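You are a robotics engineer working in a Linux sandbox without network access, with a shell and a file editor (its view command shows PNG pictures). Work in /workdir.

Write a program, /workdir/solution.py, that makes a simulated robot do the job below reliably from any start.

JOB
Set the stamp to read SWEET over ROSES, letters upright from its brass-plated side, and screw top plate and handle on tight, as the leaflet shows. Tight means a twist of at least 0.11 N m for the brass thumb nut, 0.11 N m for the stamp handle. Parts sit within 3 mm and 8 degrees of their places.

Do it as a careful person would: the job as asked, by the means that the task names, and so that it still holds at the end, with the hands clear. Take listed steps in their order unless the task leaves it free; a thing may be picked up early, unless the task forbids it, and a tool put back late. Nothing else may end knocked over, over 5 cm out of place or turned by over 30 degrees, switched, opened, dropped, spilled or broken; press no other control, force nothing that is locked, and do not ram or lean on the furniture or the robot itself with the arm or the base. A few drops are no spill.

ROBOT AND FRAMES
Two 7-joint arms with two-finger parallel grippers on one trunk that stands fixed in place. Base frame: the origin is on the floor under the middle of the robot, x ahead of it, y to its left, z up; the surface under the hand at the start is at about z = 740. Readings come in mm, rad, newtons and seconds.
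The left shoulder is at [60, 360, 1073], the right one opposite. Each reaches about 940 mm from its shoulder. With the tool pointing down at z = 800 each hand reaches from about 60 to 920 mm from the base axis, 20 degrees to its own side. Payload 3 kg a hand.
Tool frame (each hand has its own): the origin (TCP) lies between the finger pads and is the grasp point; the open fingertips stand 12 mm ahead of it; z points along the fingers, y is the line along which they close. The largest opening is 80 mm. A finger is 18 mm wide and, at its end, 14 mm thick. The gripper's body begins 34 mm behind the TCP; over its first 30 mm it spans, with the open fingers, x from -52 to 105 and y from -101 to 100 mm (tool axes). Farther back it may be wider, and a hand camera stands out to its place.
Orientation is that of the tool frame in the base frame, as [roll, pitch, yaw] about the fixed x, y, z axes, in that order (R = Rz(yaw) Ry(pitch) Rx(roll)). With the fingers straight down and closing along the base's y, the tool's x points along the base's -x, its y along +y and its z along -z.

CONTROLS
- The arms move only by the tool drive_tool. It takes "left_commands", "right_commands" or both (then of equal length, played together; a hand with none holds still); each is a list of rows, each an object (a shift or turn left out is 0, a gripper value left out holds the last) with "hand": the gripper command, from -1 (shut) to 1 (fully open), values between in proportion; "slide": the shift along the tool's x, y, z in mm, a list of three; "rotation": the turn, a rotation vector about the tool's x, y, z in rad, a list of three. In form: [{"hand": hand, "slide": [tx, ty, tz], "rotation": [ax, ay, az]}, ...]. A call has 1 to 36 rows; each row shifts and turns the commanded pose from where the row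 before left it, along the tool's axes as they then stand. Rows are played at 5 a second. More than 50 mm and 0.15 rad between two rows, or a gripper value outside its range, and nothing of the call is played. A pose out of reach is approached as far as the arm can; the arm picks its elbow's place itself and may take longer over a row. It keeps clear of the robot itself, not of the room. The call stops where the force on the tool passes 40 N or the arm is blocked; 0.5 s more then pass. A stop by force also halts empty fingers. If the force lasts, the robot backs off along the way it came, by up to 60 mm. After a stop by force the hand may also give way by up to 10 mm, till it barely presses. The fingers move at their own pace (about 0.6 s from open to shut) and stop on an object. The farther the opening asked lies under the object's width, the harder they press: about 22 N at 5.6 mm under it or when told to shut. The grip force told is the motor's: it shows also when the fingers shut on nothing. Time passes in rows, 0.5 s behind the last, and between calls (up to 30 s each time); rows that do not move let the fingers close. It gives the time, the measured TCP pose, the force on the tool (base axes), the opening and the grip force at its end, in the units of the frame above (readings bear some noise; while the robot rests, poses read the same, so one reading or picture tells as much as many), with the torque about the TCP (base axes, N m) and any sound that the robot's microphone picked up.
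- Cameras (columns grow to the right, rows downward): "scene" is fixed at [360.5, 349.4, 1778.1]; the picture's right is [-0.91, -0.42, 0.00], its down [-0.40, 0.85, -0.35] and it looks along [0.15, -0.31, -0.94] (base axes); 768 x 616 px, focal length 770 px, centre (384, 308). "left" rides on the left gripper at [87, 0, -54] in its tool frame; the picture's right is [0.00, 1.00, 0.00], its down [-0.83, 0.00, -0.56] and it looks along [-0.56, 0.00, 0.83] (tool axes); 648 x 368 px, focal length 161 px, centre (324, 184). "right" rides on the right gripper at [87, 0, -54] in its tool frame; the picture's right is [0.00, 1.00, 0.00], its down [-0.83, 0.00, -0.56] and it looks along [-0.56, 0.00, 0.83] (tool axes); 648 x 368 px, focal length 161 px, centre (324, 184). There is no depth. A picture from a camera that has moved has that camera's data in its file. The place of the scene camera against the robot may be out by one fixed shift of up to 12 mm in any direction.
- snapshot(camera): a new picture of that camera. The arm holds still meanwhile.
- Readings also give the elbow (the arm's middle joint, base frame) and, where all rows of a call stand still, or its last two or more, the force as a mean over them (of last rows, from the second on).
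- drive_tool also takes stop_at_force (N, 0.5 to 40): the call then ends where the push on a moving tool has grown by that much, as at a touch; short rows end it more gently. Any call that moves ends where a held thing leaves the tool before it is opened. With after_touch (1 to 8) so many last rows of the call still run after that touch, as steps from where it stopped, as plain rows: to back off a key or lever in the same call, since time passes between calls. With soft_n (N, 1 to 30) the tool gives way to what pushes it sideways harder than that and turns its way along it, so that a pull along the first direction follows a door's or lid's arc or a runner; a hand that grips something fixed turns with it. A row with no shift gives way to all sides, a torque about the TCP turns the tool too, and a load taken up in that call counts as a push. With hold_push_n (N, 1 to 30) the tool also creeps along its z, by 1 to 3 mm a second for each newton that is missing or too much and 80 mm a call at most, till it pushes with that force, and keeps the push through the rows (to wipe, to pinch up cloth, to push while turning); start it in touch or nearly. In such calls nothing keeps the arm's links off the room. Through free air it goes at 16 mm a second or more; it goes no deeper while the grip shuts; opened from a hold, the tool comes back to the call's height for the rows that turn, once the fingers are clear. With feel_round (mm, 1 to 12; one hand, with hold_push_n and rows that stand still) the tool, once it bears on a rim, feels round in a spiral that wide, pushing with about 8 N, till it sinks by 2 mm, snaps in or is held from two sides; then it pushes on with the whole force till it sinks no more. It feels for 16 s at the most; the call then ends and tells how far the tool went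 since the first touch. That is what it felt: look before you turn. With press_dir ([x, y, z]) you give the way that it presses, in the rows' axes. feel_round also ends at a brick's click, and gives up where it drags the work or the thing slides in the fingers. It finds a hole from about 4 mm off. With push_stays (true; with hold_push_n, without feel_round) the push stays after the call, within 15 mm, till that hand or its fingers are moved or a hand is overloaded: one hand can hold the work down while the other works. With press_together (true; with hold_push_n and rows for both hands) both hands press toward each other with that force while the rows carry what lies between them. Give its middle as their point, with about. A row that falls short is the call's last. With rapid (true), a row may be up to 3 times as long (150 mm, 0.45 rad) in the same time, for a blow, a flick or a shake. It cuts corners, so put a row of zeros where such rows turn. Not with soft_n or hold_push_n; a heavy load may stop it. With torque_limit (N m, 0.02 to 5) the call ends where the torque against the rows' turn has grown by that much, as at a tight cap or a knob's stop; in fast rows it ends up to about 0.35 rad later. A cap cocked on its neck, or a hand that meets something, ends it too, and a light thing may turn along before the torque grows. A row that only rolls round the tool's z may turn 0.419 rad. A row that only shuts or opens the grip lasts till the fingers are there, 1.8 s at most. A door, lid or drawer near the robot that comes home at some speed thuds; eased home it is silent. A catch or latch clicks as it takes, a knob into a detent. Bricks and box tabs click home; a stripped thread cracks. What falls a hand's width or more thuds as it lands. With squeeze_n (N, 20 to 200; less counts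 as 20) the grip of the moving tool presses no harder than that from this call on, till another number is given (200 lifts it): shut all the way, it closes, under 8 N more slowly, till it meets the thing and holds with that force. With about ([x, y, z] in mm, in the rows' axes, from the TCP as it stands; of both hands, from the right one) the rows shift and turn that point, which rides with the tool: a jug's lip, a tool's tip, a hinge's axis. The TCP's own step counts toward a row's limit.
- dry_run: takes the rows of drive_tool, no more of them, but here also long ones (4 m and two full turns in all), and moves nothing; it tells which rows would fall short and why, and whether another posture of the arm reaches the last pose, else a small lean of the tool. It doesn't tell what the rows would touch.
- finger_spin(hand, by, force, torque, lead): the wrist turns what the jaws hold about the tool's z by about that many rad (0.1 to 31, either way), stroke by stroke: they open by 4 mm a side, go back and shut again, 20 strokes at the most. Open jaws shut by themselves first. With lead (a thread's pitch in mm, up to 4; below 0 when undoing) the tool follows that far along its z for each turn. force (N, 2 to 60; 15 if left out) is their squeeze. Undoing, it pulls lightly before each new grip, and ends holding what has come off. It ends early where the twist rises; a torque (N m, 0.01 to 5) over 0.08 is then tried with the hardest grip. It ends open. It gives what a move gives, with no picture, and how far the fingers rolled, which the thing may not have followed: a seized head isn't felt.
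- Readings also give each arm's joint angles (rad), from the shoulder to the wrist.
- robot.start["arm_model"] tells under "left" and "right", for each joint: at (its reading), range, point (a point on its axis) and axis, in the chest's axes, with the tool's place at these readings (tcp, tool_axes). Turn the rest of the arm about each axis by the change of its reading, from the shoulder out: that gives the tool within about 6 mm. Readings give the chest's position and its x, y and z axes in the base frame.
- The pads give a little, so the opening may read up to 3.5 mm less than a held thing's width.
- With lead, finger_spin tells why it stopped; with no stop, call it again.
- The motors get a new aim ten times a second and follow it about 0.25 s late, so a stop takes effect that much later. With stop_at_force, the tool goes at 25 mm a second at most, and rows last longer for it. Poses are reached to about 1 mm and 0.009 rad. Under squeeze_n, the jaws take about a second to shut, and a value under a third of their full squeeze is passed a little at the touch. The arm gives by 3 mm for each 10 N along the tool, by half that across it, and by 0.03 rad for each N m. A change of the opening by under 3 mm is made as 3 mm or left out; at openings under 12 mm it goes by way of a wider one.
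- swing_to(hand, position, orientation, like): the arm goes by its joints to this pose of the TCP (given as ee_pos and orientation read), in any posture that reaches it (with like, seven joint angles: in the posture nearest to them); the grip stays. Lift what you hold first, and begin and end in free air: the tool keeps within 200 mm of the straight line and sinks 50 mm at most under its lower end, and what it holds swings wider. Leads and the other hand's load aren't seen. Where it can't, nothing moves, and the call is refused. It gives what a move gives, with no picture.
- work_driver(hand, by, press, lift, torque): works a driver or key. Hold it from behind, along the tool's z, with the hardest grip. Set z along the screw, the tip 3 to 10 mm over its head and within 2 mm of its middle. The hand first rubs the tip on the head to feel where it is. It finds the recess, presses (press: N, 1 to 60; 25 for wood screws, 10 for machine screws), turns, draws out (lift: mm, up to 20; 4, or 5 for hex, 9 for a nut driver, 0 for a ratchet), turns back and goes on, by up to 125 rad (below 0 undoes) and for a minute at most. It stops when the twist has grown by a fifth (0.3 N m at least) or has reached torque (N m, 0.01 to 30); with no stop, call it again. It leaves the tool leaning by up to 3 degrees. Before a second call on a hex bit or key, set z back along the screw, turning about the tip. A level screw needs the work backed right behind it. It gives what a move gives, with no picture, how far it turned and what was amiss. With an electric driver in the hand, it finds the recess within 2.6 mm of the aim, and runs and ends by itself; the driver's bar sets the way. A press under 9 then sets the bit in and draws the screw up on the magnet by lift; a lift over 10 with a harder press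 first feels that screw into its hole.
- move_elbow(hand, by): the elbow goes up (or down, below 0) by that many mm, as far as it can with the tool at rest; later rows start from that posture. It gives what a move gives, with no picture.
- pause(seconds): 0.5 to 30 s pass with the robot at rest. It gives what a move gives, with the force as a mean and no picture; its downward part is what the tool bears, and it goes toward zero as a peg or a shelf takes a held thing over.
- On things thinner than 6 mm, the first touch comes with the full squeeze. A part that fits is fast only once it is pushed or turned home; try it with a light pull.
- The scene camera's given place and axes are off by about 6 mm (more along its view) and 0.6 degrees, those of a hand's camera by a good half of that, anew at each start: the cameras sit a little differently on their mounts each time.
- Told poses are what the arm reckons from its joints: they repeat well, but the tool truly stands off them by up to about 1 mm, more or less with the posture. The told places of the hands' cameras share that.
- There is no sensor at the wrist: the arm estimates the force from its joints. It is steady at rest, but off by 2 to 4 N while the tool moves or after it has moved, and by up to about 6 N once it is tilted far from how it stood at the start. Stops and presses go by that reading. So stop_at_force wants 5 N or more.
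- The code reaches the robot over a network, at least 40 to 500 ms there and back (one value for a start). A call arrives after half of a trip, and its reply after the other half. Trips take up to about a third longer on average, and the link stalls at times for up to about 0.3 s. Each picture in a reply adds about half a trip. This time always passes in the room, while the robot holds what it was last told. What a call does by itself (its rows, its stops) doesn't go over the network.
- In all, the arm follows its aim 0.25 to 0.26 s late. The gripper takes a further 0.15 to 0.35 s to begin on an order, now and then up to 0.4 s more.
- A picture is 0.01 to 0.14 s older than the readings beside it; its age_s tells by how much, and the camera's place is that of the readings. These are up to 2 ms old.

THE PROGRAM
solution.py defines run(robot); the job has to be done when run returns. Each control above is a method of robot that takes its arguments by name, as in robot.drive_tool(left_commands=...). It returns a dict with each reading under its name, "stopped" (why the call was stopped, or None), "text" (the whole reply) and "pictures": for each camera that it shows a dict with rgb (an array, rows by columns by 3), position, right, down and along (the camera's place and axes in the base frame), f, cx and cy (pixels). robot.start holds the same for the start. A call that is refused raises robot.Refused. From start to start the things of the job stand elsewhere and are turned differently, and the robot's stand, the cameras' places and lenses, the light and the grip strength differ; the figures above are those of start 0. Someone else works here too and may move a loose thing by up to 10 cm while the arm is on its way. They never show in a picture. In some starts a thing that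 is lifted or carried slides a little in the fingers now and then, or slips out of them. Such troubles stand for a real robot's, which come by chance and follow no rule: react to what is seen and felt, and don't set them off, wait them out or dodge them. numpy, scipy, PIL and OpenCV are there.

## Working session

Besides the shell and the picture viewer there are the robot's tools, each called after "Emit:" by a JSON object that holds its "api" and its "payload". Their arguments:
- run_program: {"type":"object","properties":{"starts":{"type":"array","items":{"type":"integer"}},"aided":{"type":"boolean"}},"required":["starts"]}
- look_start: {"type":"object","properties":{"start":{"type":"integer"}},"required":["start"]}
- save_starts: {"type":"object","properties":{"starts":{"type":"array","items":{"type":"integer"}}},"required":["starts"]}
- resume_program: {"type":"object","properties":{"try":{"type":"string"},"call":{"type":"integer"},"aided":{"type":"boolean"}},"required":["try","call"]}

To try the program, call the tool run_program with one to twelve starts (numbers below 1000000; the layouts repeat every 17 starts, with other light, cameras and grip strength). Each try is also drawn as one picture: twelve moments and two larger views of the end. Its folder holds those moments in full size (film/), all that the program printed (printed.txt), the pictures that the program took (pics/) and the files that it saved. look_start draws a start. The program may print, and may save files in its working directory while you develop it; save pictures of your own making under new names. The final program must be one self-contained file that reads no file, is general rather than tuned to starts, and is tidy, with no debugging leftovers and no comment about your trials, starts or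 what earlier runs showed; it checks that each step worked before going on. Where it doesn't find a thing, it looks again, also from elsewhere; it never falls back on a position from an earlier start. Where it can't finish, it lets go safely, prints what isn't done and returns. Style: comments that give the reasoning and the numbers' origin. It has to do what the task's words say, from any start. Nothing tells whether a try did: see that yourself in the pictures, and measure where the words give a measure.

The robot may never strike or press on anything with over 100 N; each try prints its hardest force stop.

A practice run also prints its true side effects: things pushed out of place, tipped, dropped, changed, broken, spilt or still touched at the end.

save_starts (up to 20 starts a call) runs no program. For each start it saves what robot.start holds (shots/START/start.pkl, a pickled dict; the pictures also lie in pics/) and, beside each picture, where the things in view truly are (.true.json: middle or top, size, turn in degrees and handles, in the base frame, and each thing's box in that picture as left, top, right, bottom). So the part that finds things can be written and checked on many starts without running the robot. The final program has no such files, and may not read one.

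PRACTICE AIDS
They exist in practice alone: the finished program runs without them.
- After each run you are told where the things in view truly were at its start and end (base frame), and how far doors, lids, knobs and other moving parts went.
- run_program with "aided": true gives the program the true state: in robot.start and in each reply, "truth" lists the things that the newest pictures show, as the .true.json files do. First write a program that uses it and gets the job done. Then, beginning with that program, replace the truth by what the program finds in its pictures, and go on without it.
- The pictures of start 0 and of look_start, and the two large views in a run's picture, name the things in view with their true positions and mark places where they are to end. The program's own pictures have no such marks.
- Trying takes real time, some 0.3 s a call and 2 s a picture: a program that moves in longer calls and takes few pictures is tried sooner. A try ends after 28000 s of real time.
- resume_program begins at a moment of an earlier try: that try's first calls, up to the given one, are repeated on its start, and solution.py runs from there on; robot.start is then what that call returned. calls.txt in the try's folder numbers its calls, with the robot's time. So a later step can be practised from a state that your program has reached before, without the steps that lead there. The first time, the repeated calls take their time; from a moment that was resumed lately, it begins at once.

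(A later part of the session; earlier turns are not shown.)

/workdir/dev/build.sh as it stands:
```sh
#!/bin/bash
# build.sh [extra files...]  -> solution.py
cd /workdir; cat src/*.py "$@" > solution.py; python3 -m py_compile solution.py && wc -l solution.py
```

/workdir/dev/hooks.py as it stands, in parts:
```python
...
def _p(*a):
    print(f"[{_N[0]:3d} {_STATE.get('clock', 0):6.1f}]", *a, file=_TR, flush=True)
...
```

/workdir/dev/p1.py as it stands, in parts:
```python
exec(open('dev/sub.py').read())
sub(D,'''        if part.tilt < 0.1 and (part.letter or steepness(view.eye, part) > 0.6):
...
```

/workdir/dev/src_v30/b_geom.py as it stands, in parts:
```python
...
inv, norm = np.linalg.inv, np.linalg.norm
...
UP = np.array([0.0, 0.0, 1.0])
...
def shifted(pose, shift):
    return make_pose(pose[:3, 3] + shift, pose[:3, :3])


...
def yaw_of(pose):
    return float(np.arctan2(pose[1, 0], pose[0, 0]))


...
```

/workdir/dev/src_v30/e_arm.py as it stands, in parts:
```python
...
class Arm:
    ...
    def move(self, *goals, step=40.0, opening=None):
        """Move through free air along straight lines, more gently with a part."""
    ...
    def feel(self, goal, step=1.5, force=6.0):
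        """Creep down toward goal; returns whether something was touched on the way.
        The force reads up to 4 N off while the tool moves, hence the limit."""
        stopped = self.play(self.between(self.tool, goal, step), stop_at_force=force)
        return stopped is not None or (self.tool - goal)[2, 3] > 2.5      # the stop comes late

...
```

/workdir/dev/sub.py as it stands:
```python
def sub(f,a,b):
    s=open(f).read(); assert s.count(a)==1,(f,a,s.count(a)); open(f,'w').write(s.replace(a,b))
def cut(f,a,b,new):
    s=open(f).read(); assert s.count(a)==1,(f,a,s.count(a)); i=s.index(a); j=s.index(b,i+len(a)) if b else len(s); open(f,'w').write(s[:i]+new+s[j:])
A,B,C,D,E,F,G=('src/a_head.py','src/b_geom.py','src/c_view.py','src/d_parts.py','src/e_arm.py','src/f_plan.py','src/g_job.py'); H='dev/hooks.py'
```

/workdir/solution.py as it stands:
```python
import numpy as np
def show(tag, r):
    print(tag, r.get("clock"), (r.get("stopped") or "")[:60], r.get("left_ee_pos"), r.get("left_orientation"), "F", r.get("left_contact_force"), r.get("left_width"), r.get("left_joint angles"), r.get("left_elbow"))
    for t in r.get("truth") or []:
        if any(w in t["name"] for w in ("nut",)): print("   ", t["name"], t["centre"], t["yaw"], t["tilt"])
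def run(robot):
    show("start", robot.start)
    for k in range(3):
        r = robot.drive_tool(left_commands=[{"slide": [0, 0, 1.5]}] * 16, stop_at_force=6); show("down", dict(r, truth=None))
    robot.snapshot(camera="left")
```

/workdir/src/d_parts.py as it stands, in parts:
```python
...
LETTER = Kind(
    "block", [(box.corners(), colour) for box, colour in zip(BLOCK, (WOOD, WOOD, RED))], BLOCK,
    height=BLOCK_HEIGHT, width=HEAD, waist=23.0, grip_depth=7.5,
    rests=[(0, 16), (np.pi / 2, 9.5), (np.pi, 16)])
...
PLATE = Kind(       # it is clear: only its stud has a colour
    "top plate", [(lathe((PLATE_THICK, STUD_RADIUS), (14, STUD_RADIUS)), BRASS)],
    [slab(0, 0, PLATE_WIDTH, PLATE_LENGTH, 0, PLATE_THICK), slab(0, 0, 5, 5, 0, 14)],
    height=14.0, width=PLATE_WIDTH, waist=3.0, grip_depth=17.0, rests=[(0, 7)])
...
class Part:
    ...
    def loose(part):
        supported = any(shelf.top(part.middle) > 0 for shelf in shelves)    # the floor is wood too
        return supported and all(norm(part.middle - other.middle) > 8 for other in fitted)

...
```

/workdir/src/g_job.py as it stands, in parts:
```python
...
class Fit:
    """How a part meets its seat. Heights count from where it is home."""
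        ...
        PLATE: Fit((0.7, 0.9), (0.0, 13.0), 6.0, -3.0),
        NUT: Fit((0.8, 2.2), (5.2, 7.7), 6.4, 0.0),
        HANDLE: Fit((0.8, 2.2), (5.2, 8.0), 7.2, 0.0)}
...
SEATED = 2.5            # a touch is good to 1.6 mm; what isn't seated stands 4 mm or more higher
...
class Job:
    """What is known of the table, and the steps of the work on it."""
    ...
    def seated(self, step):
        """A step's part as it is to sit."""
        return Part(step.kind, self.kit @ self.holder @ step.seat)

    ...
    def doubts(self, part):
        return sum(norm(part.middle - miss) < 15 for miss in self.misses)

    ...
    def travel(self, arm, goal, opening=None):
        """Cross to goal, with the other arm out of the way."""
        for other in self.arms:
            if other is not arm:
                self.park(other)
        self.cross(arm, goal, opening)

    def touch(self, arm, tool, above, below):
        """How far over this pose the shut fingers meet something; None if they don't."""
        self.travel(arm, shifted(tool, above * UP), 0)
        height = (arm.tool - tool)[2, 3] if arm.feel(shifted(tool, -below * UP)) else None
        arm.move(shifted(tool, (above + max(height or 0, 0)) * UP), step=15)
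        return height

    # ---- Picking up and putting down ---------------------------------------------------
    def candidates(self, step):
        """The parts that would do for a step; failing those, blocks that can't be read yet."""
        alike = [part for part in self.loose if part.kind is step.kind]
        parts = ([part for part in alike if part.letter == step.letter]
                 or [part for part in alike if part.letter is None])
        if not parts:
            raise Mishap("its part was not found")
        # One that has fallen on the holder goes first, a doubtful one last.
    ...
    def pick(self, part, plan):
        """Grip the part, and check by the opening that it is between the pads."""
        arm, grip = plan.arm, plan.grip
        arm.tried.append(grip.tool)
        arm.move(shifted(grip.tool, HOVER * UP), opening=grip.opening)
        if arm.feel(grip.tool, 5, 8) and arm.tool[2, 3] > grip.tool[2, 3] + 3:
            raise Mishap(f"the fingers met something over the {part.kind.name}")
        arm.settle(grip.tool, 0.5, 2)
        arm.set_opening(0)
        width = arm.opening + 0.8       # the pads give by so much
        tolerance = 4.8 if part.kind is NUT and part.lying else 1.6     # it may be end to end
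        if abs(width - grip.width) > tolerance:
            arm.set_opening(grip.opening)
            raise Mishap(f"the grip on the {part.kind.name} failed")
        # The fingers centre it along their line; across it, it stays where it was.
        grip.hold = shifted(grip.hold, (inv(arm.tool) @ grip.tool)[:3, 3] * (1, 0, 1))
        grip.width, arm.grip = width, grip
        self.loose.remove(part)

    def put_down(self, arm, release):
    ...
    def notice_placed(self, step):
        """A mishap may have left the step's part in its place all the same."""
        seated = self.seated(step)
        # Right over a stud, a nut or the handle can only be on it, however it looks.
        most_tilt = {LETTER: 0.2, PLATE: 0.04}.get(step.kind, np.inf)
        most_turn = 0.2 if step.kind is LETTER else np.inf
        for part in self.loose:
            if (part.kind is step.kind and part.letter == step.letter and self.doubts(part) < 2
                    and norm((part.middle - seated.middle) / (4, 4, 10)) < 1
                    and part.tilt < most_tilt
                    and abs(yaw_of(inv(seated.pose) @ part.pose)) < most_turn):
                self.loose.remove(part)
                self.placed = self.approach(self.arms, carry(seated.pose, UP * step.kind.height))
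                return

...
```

```bash
cd /workdir; python3 - <<'E'
exec(open('dev/sub.py').read())
cut(G,'''        """How far over this pose the shut fingers meet something; None if they don't."""''','''    # ---- Picking up''','''        """How far over this pose the shut fingers meet something; None if they don't.
        The force's noise can stop them in free air, so an early touch has to repeat itself."""
        self.travel(arm, shifted(tool, above * UP), 0)
        height = np.inf
        for _ in range(5):
            met = arm.feel(shifted(tool, -below * UP))
            last, height = height, (arm.tool - tool)[2, 3]
            if height < SEATED or last - height < 1:
                break
        arm.move(shifted(tool, (above + max(height, 0)) * UP), step=15)
        return height if met else None

''')
sub(G,'NUT: Fit((0.8, 2.2), (5.2, 7.7), 6.4, 0.0)','NUT: Fit((0.8, 2.2), (4.8, 7.2), 6.2, 0.0)')
cut(G,'''        # Right over a stud, a nut or the handle''','''                self.loose.remove(part)
                self.placed = self.approach''','''        # Within its own radius of a stud, a nut or the handle can only be on it, however it looks.
        reach, most_tilt, most_turn = {LETTER: (4, 0.2, 0.2),
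                                       PLATE: (4, 0.04, np.inf)}.get(step.kind, (8, np.inf, np.inf))
        for part in self.loose:
            if (part.kind is step.kind and part.letter == step.letter and self.doubts(part) < 2
                    and norm((part.middle - seated.middle) / (reach, reach, 10)) < 1
                    and part.tilt < most_tilt
                    and abs(yaw_of(inv(seated.pose) @ part.pose)) < most_turn):
''')
E
cat > dev/x_bound.py <<'E'


# stress: the first gauge of each screwed part is made too low, so that it never seems to enter
_gauge0 = Job.gauge; _SPOILT = set()
def _gauge(self, step, arm, home):
    home = _gauge0(self, step, arm, home)
    if step.name in _SPOILT: return home
    _SPOILT.add(step.name); _p('  SPOILT')
    return shifted(home, -(12 if step.name != "the left thumb nut" else 3) * UP)
Job.gauge = _gauge
E
dev/build.sh; python3 dev/lint.py | grep -v "unused local\|undefined"; dev/build.sh dev/hooks.py dev/x_bound.py
```

```text
2273 solution.py
dups []
unused ['run']
long [] trail []
2370 solution.py
```

Emit:
{"api": "run_program", "payload": {"starts": [2013,2014,2017,2020], "aided": true}}

```text
start 2013: the program ran to its end; ended at 1978 s after 1012 calls; force stops 0; side effects: none; picture: runs/042_start2013/film.png
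truly, at the start (base frame, mm): letter block middle [785.0, -294.0, 765.0], turned 148.0 degrees; letter block middle [790.0, 283.0, 765.0], turned -169.0 degrees; letter block middle [562.0, -148.0, 765.0], turned 131.0 degrees; letter block middle [544.0, 49.0, 765.0], turned -173.0 degrees; letter block middle [598.0, 272.0, 765.0], turned 81.0 degrees; letter block middle [778.0, -208.0, 765.0], turned -115.0 degrees; letter block middle [486.0, -125.0, 756.0], turned -26.0 degrees; letter block middle [789.0, -106.0, 765.0], turned -31.0 degrees; letter block middle [707.0, -305.0, 765.0], turned -17.0 degrees; letter block middle [640.0, 225.0, 765.0], turned 68.0 degrees; clear top plate middle [597.0, -10.0, 764.0], turned -90.0 degrees; brass thumb nut middle [579.0, 214.0, 756.0], turned -122.0 degrees; brass thumb nut middle [687.0, 318.0, 747.0], turned 84.0 degrees; stamp handle middle [504.0, -231.0, 753.0], turned -125.0 degrees; stamp project board middle [667.0, -10.0, 748.0], turned -90.0 degrees; stamp holder middle [722.0, -10.0, 773.0], turned -90.0 degrees
truly, at the end (base frame, mm): letter block middle [704.0, -11.0, 767.0], turned -89.0 degrees; letter block middle [737.0, 11.0, 767.0], turned -90.0 degrees; letter block middle [704.0, -33.0, 767.0], turned -89.0 degrees; letter block middle [738.0, -11.0, 767.0], turned -90.0 degrees; letter block middle [738.0, -54.0, 767.0], turned -90.0 degrees; letter block middle [703.0, 33.0, 767.0], turned -90.0 degrees; letter block middle [703.0, 11.0, 767.0], turned -90.0 degrees; letter block middle [704.0, -55.0, 767.0], turned -89.0 degrees; letter block middle [738.0, -33.0, 767.0], turned -90.0 degrees; letter block middle [737.0, 33.0, 767.0], turned -90.0 degrees; clear top plate middle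 [721.0, -10.0, 790.0], turned -89.0 degrees; brass thumb nut middle [722.0, -78.0, 796.0], turned -175.0 degrees; brass thumb nut middle [721.0, 56.0, 796.0], turned 88.0 degrees; stamp handle middle [721.0, -10.0, 810.0], turned -105.0 degrees; floral cloth middle [794.0, -525.0, 766.0], its own corners [[837.0, -570.0, 740.0], [747.0, -664.0, 758.0], [662.0, -445.0, 740.0], [809.0, -343.0, 740.0]], 29% lying open
At the left thumb nut: the thumb nut did not enter.
At the right thumb nut: the thumb nut did not enter.
At the handle: the handle did not enter.
The stamp is set and screwed tight.

start 2014: the program ran to its end; ended at 2215 s after 1140 calls; force stops 0; side effects: none; picture: runs/042_start2014/film.png
truly, at the start (base frame, mm): letter block middle [548.0, -262.0, 765.0], turned -40.0 degrees; letter block middle [585.0, 107.0, 765.0], turned 149.0 degrees; letter block middle [783.0, -300.0, 765.0], turned 150.0 degrees; letter block middle [647.0, 353.0, 756.0], turned -162.0 degrees; letter block middle [556.0, 258.0, 765.0], turned -168.0 degrees; letter block middle [817.0, -198.0, 756.0], turned 28.0 degrees; letter block middle [779.0, -125.0, 765.0], turned -108.0 degrees; letter block middle [602.0, 204.0, 765.0], turned 171.0 degrees; letter block middle [698.0, -296.0, 765.0], turned 107.0 degrees; letter block middle [593.0, 241.0, 765.0], turned 124.0 degrees; clear top plate middle [597.0, -10.0, 764.0], turned -90.0 degrees; brass thumb nut middle [787.0, 165.0, 756.0], turned 114.0 degrees; brass thumb nut middle [539.0, -128.0, 756.0], turned 57.0 degrees; stamp handle middle [496.0, 117.0, 753.0], turned -171.0 degrees; stamp project board middle [667.0, -10.0, 748.0], turned -90.0 degrees; stamp holder middle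 [722.0, -10.0, 773.0], turned -90.0 degrees
truly, at the end (base frame, mm): letter block middle [702.0, -12.0, 767.0], turned -89.0 degrees; letter block middle [736.0, 10.0, 767.0], turned -89.0 degrees; letter block middle [736.0, -12.0, 767.0], turned -89.0 degrees; letter block middle [703.0, -34.0, 767.0], turned -89.0 degrees; letter block middle [736.0, -55.0, 767.0], turned -89.0 degrees; letter block middle [702.0, 32.0, 767.0], turned -89.0 degrees; letter block middle [702.0, 10.0, 767.0], turned -89.0 degrees; letter block middle [736.0, 32.0, 767.0], turned -90.0 degrees; letter block middle [736.0, -33.0, 767.0], turned -89.0 degrees; letter block middle [703.0, -56.0, 767.0], turned -89.0 degrees; clear top plate middle [720.0, -11.0, 790.0], turned -89.0 degrees; brass thumb nut middle [720.0, -78.0, 796.0], turned -45.0 degrees; brass thumb nut middle [718.0, 56.0, 796.0], turned 70.0 degrees; stamp handle middle [720.0, -11.0, 810.0], turned 162.0 degrees; floral cloth middle [794.0, -525.0, 766.0], its own corners [[837.0, -570.0, 740.0], [747.0, -664.0, 758.0], [662.0, -445.0, 740.0], [809.0, -343.0, 740.0]], 29% lying open
At letter 1 of SWEET: the block is not where it was.
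At the left thumb nut: the thumb nut did not enter.
At the right thumb nut: the thumb nut did not enter.
At the handle: the handle did not enter.
The stamp is set and screwed tight.

start 2017: the program ran to its end; ended at 2130 s after 1134 calls; force stops 0; side effects: none; picture: runs/042_start2017/film.png
truly, at the start (base frame, mm): letter block middle [662.0, -292.0, 765.0], turned -82.0 degrees; letter block middle [619.0, 241.0, 765.0], turned 159.0 degrees; letter block middle [564.0, -272.0, 765.0], turned -170.0 degrees; letter block middle [658.0, -90.0, 765.0], turned 62.0 degrees; letter block middle [597.0, 179.0, 765.0], turned 108.0 degrees; letter block middle [733.0, -307.0, 765.0], turned -173.0 degrees; letter block middle [774.0, 123.0, 765.0], turned -55.0 degrees; letter block middle [595.0, 99.0, 765.0], turned -74.0 degrees; letter block middle [576.0, -128.0, 765.0], turned -75.0 degrees; letter block middle [540.0, 117.0, 765.0], turned -120.0 degrees; clear top plate middle [597.0, -10.0, 764.0], turned -90.0 degrees; brass thumb nut middle [647.0, 281.0, 756.0], turned 112.0 degrees; brass thumb nut middle [583.0, 248.0, 756.0], turned 97.0 degrees; stamp handle middle [622.0, -219.0, 763.0], turned 4.0 degrees; stamp holder middle [722.0, -10.0, 773.0], turned -90.0 degrees; stamp project board middle [667.0, -10.0, 748.0], turned -90.0 degrees
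truly, at the end (base frame, mm): letter block middle [705.0, -54.0, 767.0], turned -89.0 degrees; letter block middle [738.0, 13.0, 767.0], turned -89.0 degrees; letter block middle [705.0, -32.0, 767.0], turned -89.0 degrees; letter block middle [738.0, -31.0, 767.0], turned -89.0 degrees; letter block middle [739.0, -53.0, 767.0], turned -89.0 degrees; letter block middle [704.0, 34.0, 767.0], turned -89.0 degrees; letter block middle [704.0, 12.0, 767.0], turned -90.0 degrees; letter block middle [738.0, 35.0, 767.0], turned -89.0 degrees; letter block middle [738.0, -9.0, 767.0], turned -89.0 degrees; letter block middle [704.0, -10.0, 767.0], turned -89.0 degrees; clear top plate middle [723.0, -9.0, 790.0], turned -90.0 degrees; brass thumb nut middle [721.0, 57.0, 796.0], turned 26.0 degrees; brass thumb nut middle [722.0, -77.0, 796.0], turned 46.0 degrees; stamp handle middle [723.0, -9.0, 810.0], turned 49.0 degrees; floral cloth middle [794.0, -525.0, 766.0], its own corners [[838.0, -569.0, 740.0], [747.0, -663.0, 758.0], [662.0, -445.0, 740.0], [809.0, -343.0, 740.0]], 29% lying open
At the left thumb nut: the thumb nut is not where it was.
At the left thumb nut: the thumb nut did not enter.
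At the right thumb nut: the thumb nut did not enter.
At the handle: the handle did not enter.
The stamp is set and screwed tight.

start 2020: the program ran to its end; ended at 2082 s after 1079 calls; force stops 0; side effects: none; picture: runs/042_start2020/film.png
truly, at the start (base frame, mm): letter block middle [790.0, -282.0, 756.0], turned 70.0 degrees; letter block middle [508.0, 156.0, 765.0], turned 152.0 degrees; letter block middle [508.0, -154.0, 765.0], turned 176.0 degrees; letter block middle [581.0, 276.0, 765.0], turned 104.0 degrees; letter block middle [491.0, 105.0, 765.0], turned 117.0 degrees; letter block middle [629.0, -306.0, 765.0], turned 122.0 degrees; letter block middle [708.0, -299.0, 765.0], turned -44.0 degrees; letter block middle [634.0, 277.0, 765.0], turned -103.0 degrees; letter block middle [398.0, -102.0, 756.0], turned 150.0 degrees; letter block middle [736.0, 125.0, 765.0], turned -16.0 degrees; clear top plate middle [547.0, -10.0, 764.0], turned -90.0 degrees; brass thumb nut middle [726.0, 219.0, 756.0], turned 64.0 degrees; brass thumb nut middle [749.0, 305.0, 747.0], turned 13.0 degrees; stamp handle middle [455.0, -176.0, 753.0], turned -130.0 degrees; stamp holder middle [672.0, -10.0, 773.0], turned -90.0 degrees; stamp project board middle [617.0, -10.0, 748.0], turned -90.0 degrees
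truly, at the end (base frame, mm): letter block middle [658.0, -61.0, 767.0], turned -90.0 degrees; letter block middle [691.0, 5.0, 767.0], turned -90.0 degrees; letter block middle [691.0, -17.0, 767.0], turned -90.0 degrees; letter block middle [657.0, -39.0, 767.0], turned -90.0 degrees; letter block middle [691.0, -60.0, 767.0], turned -89.0 degrees; letter block middle [656.0, 27.0, 767.0], turned -89.0 degrees; letter block middle [657.0, 5.0, 767.0], turned -90.0 degrees; letter block middle [657.0, -17.0, 767.0], turned -90.0 degrees; letter block middle [691.0, -39.0, 767.0], turned -90.0 degrees; letter block middle [690.0, 27.0, 767.0], turned -89.0 degrees; clear top plate middle [675.0, -17.0, 790.0], turned -90.0 degrees; brass thumb nut middle [674.0, -84.0, 796.0], turned -62.0 degrees; brass thumb nut middle [674.0, 50.0, 796.0], turned 23.0 degrees; stamp handle middle [675.0, -17.0, 810.0], turned -79.0 degrees; floral cloth middle [744.0, -525.0, 766.0], its own corners [[788.0, -569.0, 740.0], [697.0, -663.0, 758.0], [612.0, -445.0, 740.0], [759.0, -343.0, 740.0]], 29% lying open
At the left thumb nut: the thumb nut did not enter.
At the right thumb nut: the thumb nut did not enter.
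At the handle: the handle did not enter.
The stamp is set and screwed tight.
```

```bash
cd /workdir && cat dev/build.sh && dev/build.sh && wc -l solution.py && python3 dev/lint.py | grep -v "unused local\|undefined"; ls dev | head -100; ls runs | tail
```

```text
#!/bin/bash
# build.sh [extra files...]  -> solution.py
cd /workdir; cat src/*.py "$@" > solution.py; python3 -m py_compile solution.py && wc -l solution.py
2273 solution.py
2273 solution.py
dups []
unused ['run']
long [] trail []
base0.py
base1.py
build.sh
cache_011_start34.pkl
cache_011_start36.pkl
cache_011_start39.pkl
cache_011_start40.pkl
cache_011_start43.pkl
cache_011_start44.pkl
cache_012_start37.pkl
cache_012_start38.pkl
cache_012_start41.pkl
cache_012_start42.pkl
cache_012_start45.pkl
cache_012_start46.pkl
cache_012_start47.pkl
cache_012_start48.pkl
cache_012_start49.pkl
cache_012_start50.pkl
cal0.npy
cases
cutlog.py
d_parts_v1.py.bak
e1.py
e2.py
e3.py
e4.py
e5.py
e6.py
falls.sh
fit0.py
gauge.py
geo.py
hooks.py
lay.py
letters.pkl
lib.py
lint.py
m1.py
m2.py
mont.py
p1.py
res.py
scene_011_start34.pkl
scene_011_start36.pkl
scene_011_start39.pkl
scene_011_start40.pkl
scene_011_start43.pkl
scene_011_start44.pkl
solution_v27.py
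solution_v29.py
solution_v30.py
src_v26
src_v27
src_v28
src_v29
src_v30
sub.py
t1.py
t10.py
t11.py
t12.py
t13.py
t14.py
t15.py
t16.py
t17.py
t18.py
t19.py
t2.py
t20.py
t21.py
t22.py
t23.py
t24.py
t3.py
t4.py
t5.py
t6.py
t7.py
t8.py
t9.py
v.py
x_bound.py
x_drop.py
x_drop2.py
x_dry.py
x_p1.py
x_p12.py
x_probe.py
x_slip.py
x_survey.py
040_start2025
040_start2026
040_start2027
040_start2028
040_start2029
041_start1006
042_start2013
042_start2014
042_start2017
042_start2020
```

```bash
cd /workdir && cp solution.py dev/solution_v31.py && cp -r src dev/src_v31 && sed -n 1,520p solution.py
```

```text
"""Set the title stamp to SWEET over ROSES and screw its plate and handle on.

Plan
  1. Find the project board and calibrate both hand cameras on its racks.
  2. Survey the table for the loose parts.
  3. Follow the leaflet: far row, near row, top plate, thumb nuts, handle.

Each part is looked at again right before it is gripped, measured in the fingers and
checked in its place. A part that lies on its side is first stood up, and one that
cannot go to its place in one grip is first set down nearer. After any mishap the part
is searched for anew and the step is repeated.

Units are mm, rad, N and N m. A pose is a 4 x 4 matrix.
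"""
from dataclasses import dataclass
from functools import lru_cache
from itertools import chain, islice, product
from operator import itemgetter

import cv2
import numpy as np
from scipy import ndimage
from scipy.spatial import ConvexHull, QhullError
from scipy.spatial.transform import Rotation

# --------------------------------------------------------------------------------------
# Dimensions, measured in calibrated hand-camera pictures. The kit's frame lies on the
# table under the holder's middle; x points away from the brass plate, y to the left.
# --------------------------------------------------------------------------------------
TABLE_Z = 740.0                     # from the task; each arm makes it exact by a touch
BOARD_TOP, RACK_TOP, REST_TOP = 9.0, 16.0, 17.0
DECK_TOP = 27.0                     # the holder's face with the pockets
POST_TOP = 43.0                     # its two posts, level with the seated letters
STUD_TOP, STUD_Y, STUD_RADIUS = 56.0, 67.0, 2.5
POCKET, POCKET_PITCH, ROW_X = 16.0, 22.0, 17.0
RACK_HOLE = 16.5
RACK_HOLES = [(x, side * 187.0 + y) for side in (1, -1)
              for x, y in ((20, -52), (20, 0), (20, 52), (-40, -26), (-40, 26))]
REST_X, REST_Y = -125.0, 40.0       # the two rests that carry the plate

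HEAD, STEM, RUBBER = 19.0, 15.0, 13.0           # widths of a letter block's three steps
BLOCK_HEIGHT, HEAD_FOOT, STEM_FOOT = 32.0, 16.0, 3.0
PLATE_WIDTH, PLATE_LENGTH, PLATE_THICK = 58.0, 152.0, 6.0

WORDS = ("SWEET", "ROSES")          # far row, near row


class Mishap(Exception):
    """A step went wrong in a way that a fresh attempt may mend."""


# A fit breaks down on a picture that shows too little; fresh pictures mend that as well.
TROUBLES = (Mishap, ValueError, IndexError, QhullError, cv2.error)


# --------------------------------------------------------------------------------------
# Geometry
# --------------------------------------------------------------------------------------
inv, norm = np.linalg.inv, np.linalg.norm
first, second = itemgetter(0), itemgetter(1)        # keys for ranking pairs
UP = np.array([0.0, 0.0, 1.0])


def rot(axis, angle):
    return Rotation.from_euler(axis, angle).as_matrix()


def make_pose(origin=(0, 0, 0), axes=np.eye(3)):
    pose = np.eye(4)
    pose[:3, :3], pose[:3, 3] = axes, origin
    return pose


def flat_pose(x, y, z, yaw):
    return make_pose((x, y, z), rot("z", yaw))


def small_pose(six):
    """The pose of a shift (first three numbers) and a rotation vector (last three)."""
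    return make_pose(six[:3], Rotation.from_rotvec(six[3:]).as_matrix())


def shifted(pose, shift):
    return make_pose(pose[:3, 3] + shift, pose[:3, :3])


def at_height(pose, z):
    return shifted(pose, UP * (z - pose[2, 3]))


def turned(pose, turns):
    """The pose turned about its own z by each of these angles."""
    return [pose @ flat_pose(0, 0, 0, turn) for turn in turns]


def carry(pose, points):
    return np.asarray(points, float) @ pose[:3, :3].T + pose[:3, 3]


def yaw_of(pose):
    return float(np.arctan2(pose[1, 0], pose[0, 0]))


def wrap(angle):
    return (angle + np.pi) % (2 * np.pi) - np.pi


def unit(v):
    return v / np.maximum(norm(v, axis=-1, keepdims=True), 1e-9)


def bell(x, width):
    """A bell curve with long tails, for errors that are now and then much larger."""
    return (1 + (x / width) ** 2 / 5) ** -3


def circle(degrees, span=360):
    """Angles in rad, in steps of so many degrees."""
    return np.radians(np.arange(0, span, degrees))


def level_grid(centre, half_x, half_y, step):
    """Points on the level plane through centre; rows run along x, columns along y."""
    xs, ys = (np.arange(-int(half / step), int(half / step) + 1) for half in (half_x, half_y))
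    return np.stack(np.meshgrid(xs, ys, [0.0], indexing="ij"), -1)[:, :, 0] * step + centre


def level_shifts(reach, step):
    return level_grid((0, 0, 0), reach, reach, step).reshape(-1, 3)


def cube_shifts(reach, step):
    return np.array(list(product(np.arange(-reach, reach + step / 2, step), repeat=3)))


@dataclass
class Box:
    """A cuboid, by its least and greatest corner in the frame of a pose."""
    low: tuple
    high: tuple
    pose: np.ndarray = None

    def __post_init__(self):
        self.low, self.high = np.array(self.low, float), np.array(self.high, float)
        self.pose = np.eye(4) if self.pose is None else self.pose

    def moved(self, pose):
        return Box(self.low, self.high, pose @ self.pose)

    def corners(self):
        return carry(self.pose, list(product(*zip(self.low, self.high))))

    def distance(self, points):
        """Distance of each point from the surface, below zero inside."""
        local = carry(inv(self.pose), points)
        out = np.maximum(self.low - local, local - self.high)
        return norm(np.maximum(out, 0), axis=-1) + np.minimum(out.max(-1), 0)

    def crossing(self, starts, ends, grow=0.0):
        """The share of each line's length at which it enters; infinite if it misses."""
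        back = inv(self.pose)
        start = carry(back, starts)
        way = carry(back, ends) - start
        way[np.abs(way) < 1e-9] = 1e-9
        a, b = (self.low - grow - start) / way, (self.high + grow - start) / way
        enter, leave = np.minimum(a, b).max(-1), np.maximum(a, b).min(-1)
        return np.where((enter < leave) & (leave > 0), enter, np.inf)

    def top(self, points):
        """The height of its upper side at these places; minus infinity beside it."""
        ground = np.asarray(points) * (1, 1, 0)
        return 2000 * (1 - self.crossing(ground + 2000 * UP, ground))

    def surface(self, spacing):
        """Points all over its faces."""
        ticks = [np.linspace(a, b, int(np.ceil((b - a) / spacing)) + 1)
                 for a, b in zip(self.low, self.high)]
        grid = np.stack(np.meshgrid(*ticks), -1).reshape(-1, 3)
        return carry(self.pose, grid[((grid == self.low) | (grid == self.high)).any(1)])


def slab(x, y, size_x, size_y, bottom, top):
    return Box((x - size_x / 2, y - size_y / 2, bottom), (x + size_x / 2, y + size_y / 2, top))


# ---- The kit ---------------------------------------------------------------------------
BOARD = slab(-55, 0, 260, 600, 0, BOARD_TOP)
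RACKS = [slab(-10, side * 187, 100, 144, 0, RACK_TOP) for side in (1, -1)]
RESTS = [slab(REST_X, side * REST_Y, 36, 12, 0, REST_TOP) for side in (1, -1)]
CORNER_STOPS = [slab(x, y, 20, 20, 0, RACK_TOP) for x, y in product((33, -33), (73, -73))]
DECK = slab(0, 0, 72, 152, BOARD_TOP, DECK_TOP)
POSTS = [slab(0, side * STUD_Y, 32, 16, DECK_TOP, POST_TOP) for side in (1, -1)]
STUDS = [slab(0, side * STUD_Y, 5, 5, POST_TOP, STUD_TOP) for side in (1, -1)]
BRASS_PLATE = slab(-37, 0, 2, 50, 11, 25)
FIXTURES = RACKS + RESTS + CORNER_STOPS + [DECK, BRASS_PLATE] + POSTS + STUDS
# Where a loose part may rest: the table from its edge to the leaflet, the board, the racks,
# and the holder, on which a block can be deep in a pocket, in its mouth, or on top of others.
SHELVES = ([slab(-319, 0, 268, 1040, -1, 0), slab(165, 0, 180, 1040, -1, 0)]
           + [slab(-55, side * 410, 260, 220, -1, 0) for side in (1, -1)]
           + [BOARD] + RACKS + [DECK]
           + [slab(0, 0, 50, 110, 0, top) for top in (DECK_TOP - 16, DECK_TOP - 3, POST_TOP)])
POCKETS = [(x, (2 - k) * POCKET_PITCH) for x in (ROW_X, -ROW_X) for k in range(5)]
BLOCK = [slab(0, 0, HEAD, HEAD, HEAD_FOOT, BLOCK_HEIGHT),
         slab(0, 0, STEM, STEM, STEM_FOOT, HEAD_FOOT),
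         slab(0, 0, RUBBER, RUBBER, 0, STEM_FOOT)]


# ---- The hand --------------------------------------------------------------------------
CAMERA = np.array([87.0, 0.0, -54.0])       # in the tool's frame, from the task
DOWN = np.diag([-1.0, 1.0, -1.0])


def hand_boxes(opening):
    """The gripper in its tool frame: the task's figures, refined from pictures of it."""
    boxes = [Box((-21, -102, -70), (21, 102, -34)),             # body
             Box((-32, -102, -125), (32, 102, -70)),
             Box((-52, -18, -90), (-28, 18, -40)),              # the box on its back
             Box((-18, -15, -24), (18, 15, 0), make_pose((83, 0, -52), rot("y", -0.6))),
             Box((20, -8, -104), (90, 8, -72)),                 # camera, above, and its stalk
             Box((-60, -60, -280), (60, 60, -125))]             # wrist
    for side in (1, -1):                                        # each finger, in three steps
        for inner, outer, half, low, high in ((0, 14, 9, -8, 12), (3, 21, 10, -21, -8),
                                              (6, 28, 11, -34, -21)):
            a, b = sorted((side * (opening / 2 + inner), side * (opening / 2 + outer)))
            boxes.append(Box((-half, a, low), (half, b, high)))
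    return boxes


def tool_pose(position, yaw=0.0, lean=0.0):
    """Fingers down, closing along a level line. At yaw 0 the camera is on the robot's
    side. A lean above 0 turns the tool about the closing line and lifts the camera."""
    return make_pose(position, rot("z", yaw) @ DOWN @ rot("y", lean))


def tool_angles(tool):
    """Yaw and lean of a tool pose."""
    yaw = np.arctan2(-tool[0, 1], tool[1, 1])
    along = DOWN @ rot("z", -yaw) @ tool[:3, 2]
    return float(yaw), float(np.arctan2(along[0], along[2]))


# --------------------------------------------------------------------------------------
# Pictures and model fitting
# --------------------------------------------------------------------------------------
class View:
    """A hand camera's picture, with the tool's pose and opening when it was taken."""

    def __init__(self, picture, tool, opening, mount):
        self.rgb = picture["rgb"]
        u, _, vt = np.linalg.svd(np.array([picture[k] for k in ("right", "down", "along")]).T)
        self.told = make_pose(picture["position"], u @ vt)
        self.focal = picture["f"]
        self.centre = np.array([picture["cx"], picture["cy"]]) - 0.5    # of pixel indices
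        self.tool, self.opening = tool, opening
        self.lifted = 0.0       # how much higher than told the hand has turned out to be
        self.evidence, self.screens = None, []      # see weigh_colours
        self.set_mount(mount)
        self.free = self.outside([box.moved(tool) for box in hand_boxes(opening)], 3)

    def set_mount(self, mount):
        """Correct the told camera pose by how the camera really sits on its mount."""
        self.camera = self.told @ small_pose(mount)
        self.eye = self.camera[:3, 3]

    def correct(self, change):
        """Correct the pose from which the picture was taken."""
        self.camera, self.tool = change @ self.camera, change @ self.tool
        self.eye, self.lifted = self.camera[:3, 3], self.lifted + change[2, 3]

    def depth(self, points):
        return (np.asarray(points) - self.eye) @ self.camera[:3, 2]

    def project(self, points):
        local = (np.asarray(points) - self.eye) @ self.camera[:3, :3]
        return local[..., :2] / np.maximum(local[..., 2:], 1e-3) * self.focal + self.centre

    def outside(self, boxes, margin):
        """A mask of the pixels that lie at least margin pixels off all these boxes."""
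        covered = np.zeros(self.rgb.shape[:2], np.uint8)
        for box in boxes:
            points = box.corners()
            if self.depth(points).min() < 15:           # cut off what is behind the lens
                points = box.surface(12)
                points = points[self.depth(points) >= 15]
            if len(points):
                hull = cv2.convexHull(np.round(self.project(points)).astype(np.int32))
                cv2.fillConvexPoly(covered, hull, 1)
        return 1 - cv2.dilate(covered, np.ones((2 * margin + 1,) * 2, np.uint8))

    def sees(self, points):
        """Whether each point falls in the picture and clear of the hand itself."""
        pixels = self.project(points)
        inside = ((pixels > 2) & (pixels < np.array(self.rgb.shape[1::-1]) - 3)).all(-1)
        return inside & (sample(self.free, pixels, cv2.INTER_NEAREST) > 0)

    def hidden(self, point):
        """Whether the holder, or what is fitted to it, stands before a point."""
        return any(box.distance(point) > 3 and box.crossing(self.eye, point) < 1
                   for box in self.screens)


def sample(image, pixels, method=cv2.INTER_LINEAR):
    """The image's values at an array of pixel places of any shape."""
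    flat = np.clip(pixels.reshape(-1, 2), -9999, 9999).astype(np.float32)
    count, width = len(flat), 1024                      # remap wants a bounded 2-D map
    grid = np.zeros(((count // width + 1) * width, 2), np.float32)
    grid[:count] = flat
    values = cv2.remap(image, grid.reshape(-1, width, 2), None, method,
                       borderMode=cv2.BORDER_REPLICATE)
    channels = image.shape[2:]
    return values.reshape((-1,) + channels)[:count].reshape(pixels.shape[:-1] + channels)


def rim(x, y, z, size_x, size_y, bright_inside, spacing=3.0):
    """Edge samples round a level rectangle, as rows of point, tangent, way to the dark."""
    rows = []
    for axis, side in product((0, 1), (1, -1)):
        out, along = np.eye(3)[axis] * side, np.eye(3)[1 - axis]
        reach, length = (size_x, size_y)[axis] / 2, (size_y, size_x)[axis] - 3.0
        for t in np.linspace(-length / 2, length / 2, int(length / spacing) + 1):
            point = (x, y, z) + out * reach + along * t
            rows.append([point, along, out if bright_inside else -out])
    return np.array(rows)


def edge_frames(view, pose, edges):
    """Pixels of posed edge samples, and unit normals in the picture toward the dark side."""
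    points = carry(pose, edges[:, 0])
    pixels = view.project(points)
    along, dark = (view.project(points + 0.1 * edges[:, k] @ pose[:3, :3].T) - pixels
                   for k in (1, 2))
    normal = unit(along)[:, ::-1] * (1, -1)
    return pixels, normal * np.where((normal * dark).sum(1) < 0, -1, 1)[:, None]


def edge_slopes(image, pixels, normals, reach):
    """How steeply the image falls along each normal, in quarter pixels out to +-reach."""
    steps = np.arange(-reach - 1, reach + 1.1, 0.25)
    lines = pixels[:, None] + normals[:, None] * steps[:, None]
    beside = normals[:, None, ::-1] * (0.7, -0.7)
    profile = sum(sample(image, lines + k * beside) for k in (-1, 0, 1)) / 3
    slope = -4 * ndimage.gaussian_filter1d(profile, 2.0, axis=1, order=1)
    return steps[4:-4], slope[:, 4:-4]


def find_edges(image, pixels, normals, reach, least):
    """The steepest fall near each pixel: its place, and whether there is a clear one."""
    steps, slope = edge_slopes(image, pixels, normals, reach)
    if slope.ndim == 3:                                 # colours: a change either way counts
        slope = norm(slope, axis=2)
    best = (slope * (1 - 0.3 * (steps / reach) ** 2)).argmax(1)
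    inner, rows = np.clip(best, 1, len(steps) - 2), np.arange(len(pixels))
    before, peak, after = (slope[rows, inner + k] for k in (-1, 0, 1))
    between = np.clip(0.5 * (before - after) / np.minimum(before - 2 * peak + after, -1e-6), -2, 2)
    clear = (best == inner) & (peak > least)
    return pixels + normals * (steps[inner] + between / 4)[:, None], clear


def fit_edges(place, spread, sights, reaches=(4, 2.5, 1.5)):
    """Fit parameters so that a model's edges fall on those in the pictures.

    place(x) gives the model's pose for the parameters x, which start at zero and have
    the prior deviations spread. sights(pose) lists, for each picture, the view, the
    image to search, the least slope that counts and the edge samples that it shows.
    Returns the parameters and the share of the samples that agree with them.
    """
    spread = np.array(spread, float)
    x, share = np.zeros(len(spread)), 0.0
    for reach in reaches:
        found, total = [], 0
        for view, image, least, edges in sights(place(x)):
            if len(edges):
                pixels, normals = edge_frames(view, place(x), edges)
                spots, clear = find_edges(image, pixels, normals, reach, least)
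                found.append((view, edges[clear, 0], spots[clear], normals[clear]))
                total += len(edges)
        if sum(len(points) for _, points, _, _ in found) < 8:
            return x, 0.0

        def misfit(x):
            pose = place(x)
            return np.concatenate([((view.project(carry(pose, points)) - spots) * normals).sum(1)
                                   for view, points, spots, normals in found])

        for _ in range(4):
            error = misfit(x)
            slopes = np.array([(misfit(x + step) - error) / step.sum()
                               for step in np.diag(spread * 1e-3)]).T
            # Cauchy weights. Neighbouring samples err together, so each counts as one of 1 px.
            weighted = slopes.T / (1 + (error / (0.25 * reach)) ** 2)
            x = x - np.linalg.solve(weighted @ slopes + np.diag(spread ** -2.0),
                                    weighted @ error + x / spread ** 2)
        share = float((np.abs(misfit(x)) < 0.8).sum() / total)
    return x, share


RACK_EDGES = np.vstack([rim(-10, side * 187, RACK_TOP, 100, 144, True, 5) for side in (1, -1)]
                       + [rim(x, y, RACK_TOP, RACK_HOLE, RACK_HOLE, False) for x, y in RACK_HOLES])


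def red_of(view):
    return view.rgb[..., 0].astype(np.float32)


def rack_sights(views, kit):
    """The racks' edges, pale on the dark board, where the pictures show them large enough."""
    points = carry(kit, RACK_EDGES[:, 0])
    for view in views:
        shown = view.sees(points) & (norm(points - view.eye, axis=1) < 480)
        yield view, red_of(view), 5.0, RACK_EDGES[shown]


def board_matches(views):
    """For each yaw, how well the board's pattern fits the pictures at best, and where.

    Red less blue is high on wood and near zero on the grey board and the green mat.
    """
    step = 5.0
    grid = level_grid((620, 0, TABLE_Z + RACK_TOP), 620, 760, step)     # all within reach
    total, weights = np.zeros((2,) + grid.shape[:2], np.float32)
    for view in views:
        colour = sample(view.rgb, view.project(grid)).astype(np.float32)
        weight = view.sees(grid) / norm(grid - view.eye, axis=-1) ** 4
        total += weight * np.clip(colour[..., 0] - colour[..., 2], 0, 110)
        weights += weight
    warmth = total / np.maximum(weights, 1e-20)

    def summed(image, kernel):
        return cv2.filter2D(image, -1, kernel.astype(np.float32), borderType=cv2.BORDER_CONSTANT)

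    patch = level_grid((0, 0, 5), 350, 350, step)
    for yaw in circle(3) - np.pi:
        local = patch @ rot("z", yaw)
        board = BOARD.distance(local) < 0
        racks = np.any([rack.distance(local) < 0 for rack in RACKS], 0)
        pattern = np.where(board, racks + 0.5 * (DECK.distance(local + 10 * UP) < 0), 0)
        pattern = np.where(board, pattern - pattern[board].mean(), 0).astype(np.float32)
        variance = summed(warmth ** 2, board) - summed(warmth, board) ** 2 / board.sum()
        variance = np.maximum(variance, 25.0 * board.sum())     # an even patch matches nothing
        score = summed(warmth, pattern) / np.sqrt(variance * (pattern ** 2).sum())
        x, y, _ = grid[np.unravel_index(score.argmax(), score.shape)]
        yield score.max(), flat_pose(x, y, TABLE_Z, yaw)


def find_kit(views):
    """The kit's frame, by its two pale racks on the dark board; None if it isn't seen."""
    guesses = [pose for _, pose in sorted(board_matches(views), key=first, reverse=True)]
    fits = []
    for turn in (0, np.pi):     # the outline is nearly the same either way; the holes decide
        guess = next(pose for pose in guesses
                     if abs(wrap(yaw_of(pose) - yaw_of(guesses[0]) - turn)) < 0.2)
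        x, share = fit_edges(lambda x: guess @ flat_pose(*x), (15, 15, 4, 0.05),
                             lambda kit: rack_sights(views, kit), (6, 5, 4, 3, 2))
        fits.append((share, guess @ flat_pose(*x)))
    share, kit = max(fits, key=first)
    return kit if share > 0.3 else None


def calibrate(views, kit):
    """Fit one camera's mount and the kit's frame to views of the racks from many sides."""
    def place(x):
        for view in views:
            view.set_mount(x[3:])
        return kit @ flat_pose(x[0], x[1], 0, x[2])

    # The mount's deviations are the task's, about 3 mm and 0.3 degrees, with some to spare.
    x, share = fit_edges(place, (8, 8, 0.03, 4, 4, 6, 0.007, 0.007, 0.007),
                         lambda pose: rack_sights(views, pose), (8, 6, 4, 3, 2, 1.5))
    return x[3:], place(x), share


# --------------------------------------------------------------------------------------
# The loose parts. A part's frame lies at the middle of its foot, with z along its axis;
# a block's x is the reading direction, the plate's x its width.
# --------------------------------------------------------------------------------------
WOOD, BRASS, RED, DULL = range(4)       # a nut's foot is dull: it mirrors the ground


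def lathe(*profile):
    """Points on a convex turned body, from (height, radius) pairs."""
    return np.array([(r * np.cos(a), r * np.sin(a), z) for z, r in profile for a in circle(18)])


@dataclass(eq=False)
class Kind:
    name: str
    pieces: list            # convex pieces, each as (points, colour)
    boxes: list             # for keeping clear of it
    height: float
    width: float            # where the fingers take it
    waist: float            # the height of that place
    grip_depth: float       # how far the fingertips reach down from its top when it stands
    rests: list             # how it can lie on a level surface: (tilt, height of its middle)


LETTER = Kind(
    "block", [(box.corners(), colour) for box, colour in zip(BLOCK, (WOOD, WOOD, RED))], BLOCK,
    height=BLOCK_HEIGHT, width=HEAD, waist=23.0, grip_depth=7.5,
    rests=[(0, 16), (np.pi / 2, 9.5), (np.pi, 16)])
NUT = Kind(
    "thumb nut",
    [(lathe((4, 8.7), (10.5, 8.7), (14, 3)), BRASS), (lathe((0, 8.7), (4, 8.7)), DULL)],
    [slab(0, 0, 17, 17, 0, 14)],
    height=14.0, width=18.0, waist=6.0, grip_depth=11.8,
    rests=[(0, 7), (np.pi / 2, 9), (np.pi, 7)])
HANDLE = Kind(
    "handle",
    [(lathe((0, 9), (3, 9), (9, 6)), RED),
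     (lathe((9, 6), (14, 7), (24, 14), (35, 14), (42, 5)), RED)],
    [slab(0, 0, 17, 17, 0, 18), slab(0, 0, 26, 26, 18, 42)],
    height=42.0, width=28.0, waist=29.5, grip_depth=21.0,
    rests=[(0, 21), (np.pi / 2, 14), (1.38, 13), (np.pi, 21)])
PLATE = Kind(       # it is clear: only its stud has a colour
    "top plate", [(lathe((PLATE_THICK, STUD_RADIUS), (14, STUD_RADIUS)), BRASS)],
    [slab(0, 0, PLATE_WIDTH, PLATE_LENGTH, 0, PLATE_THICK), slab(0, 0, 5, 5, 0, 14)],
    height=14.0, width=PLATE_WIDTH, waist=3.0, grip_depth=17.0, rests=[(0, 7)])


@dataclass(eq=False)
class Part:
```

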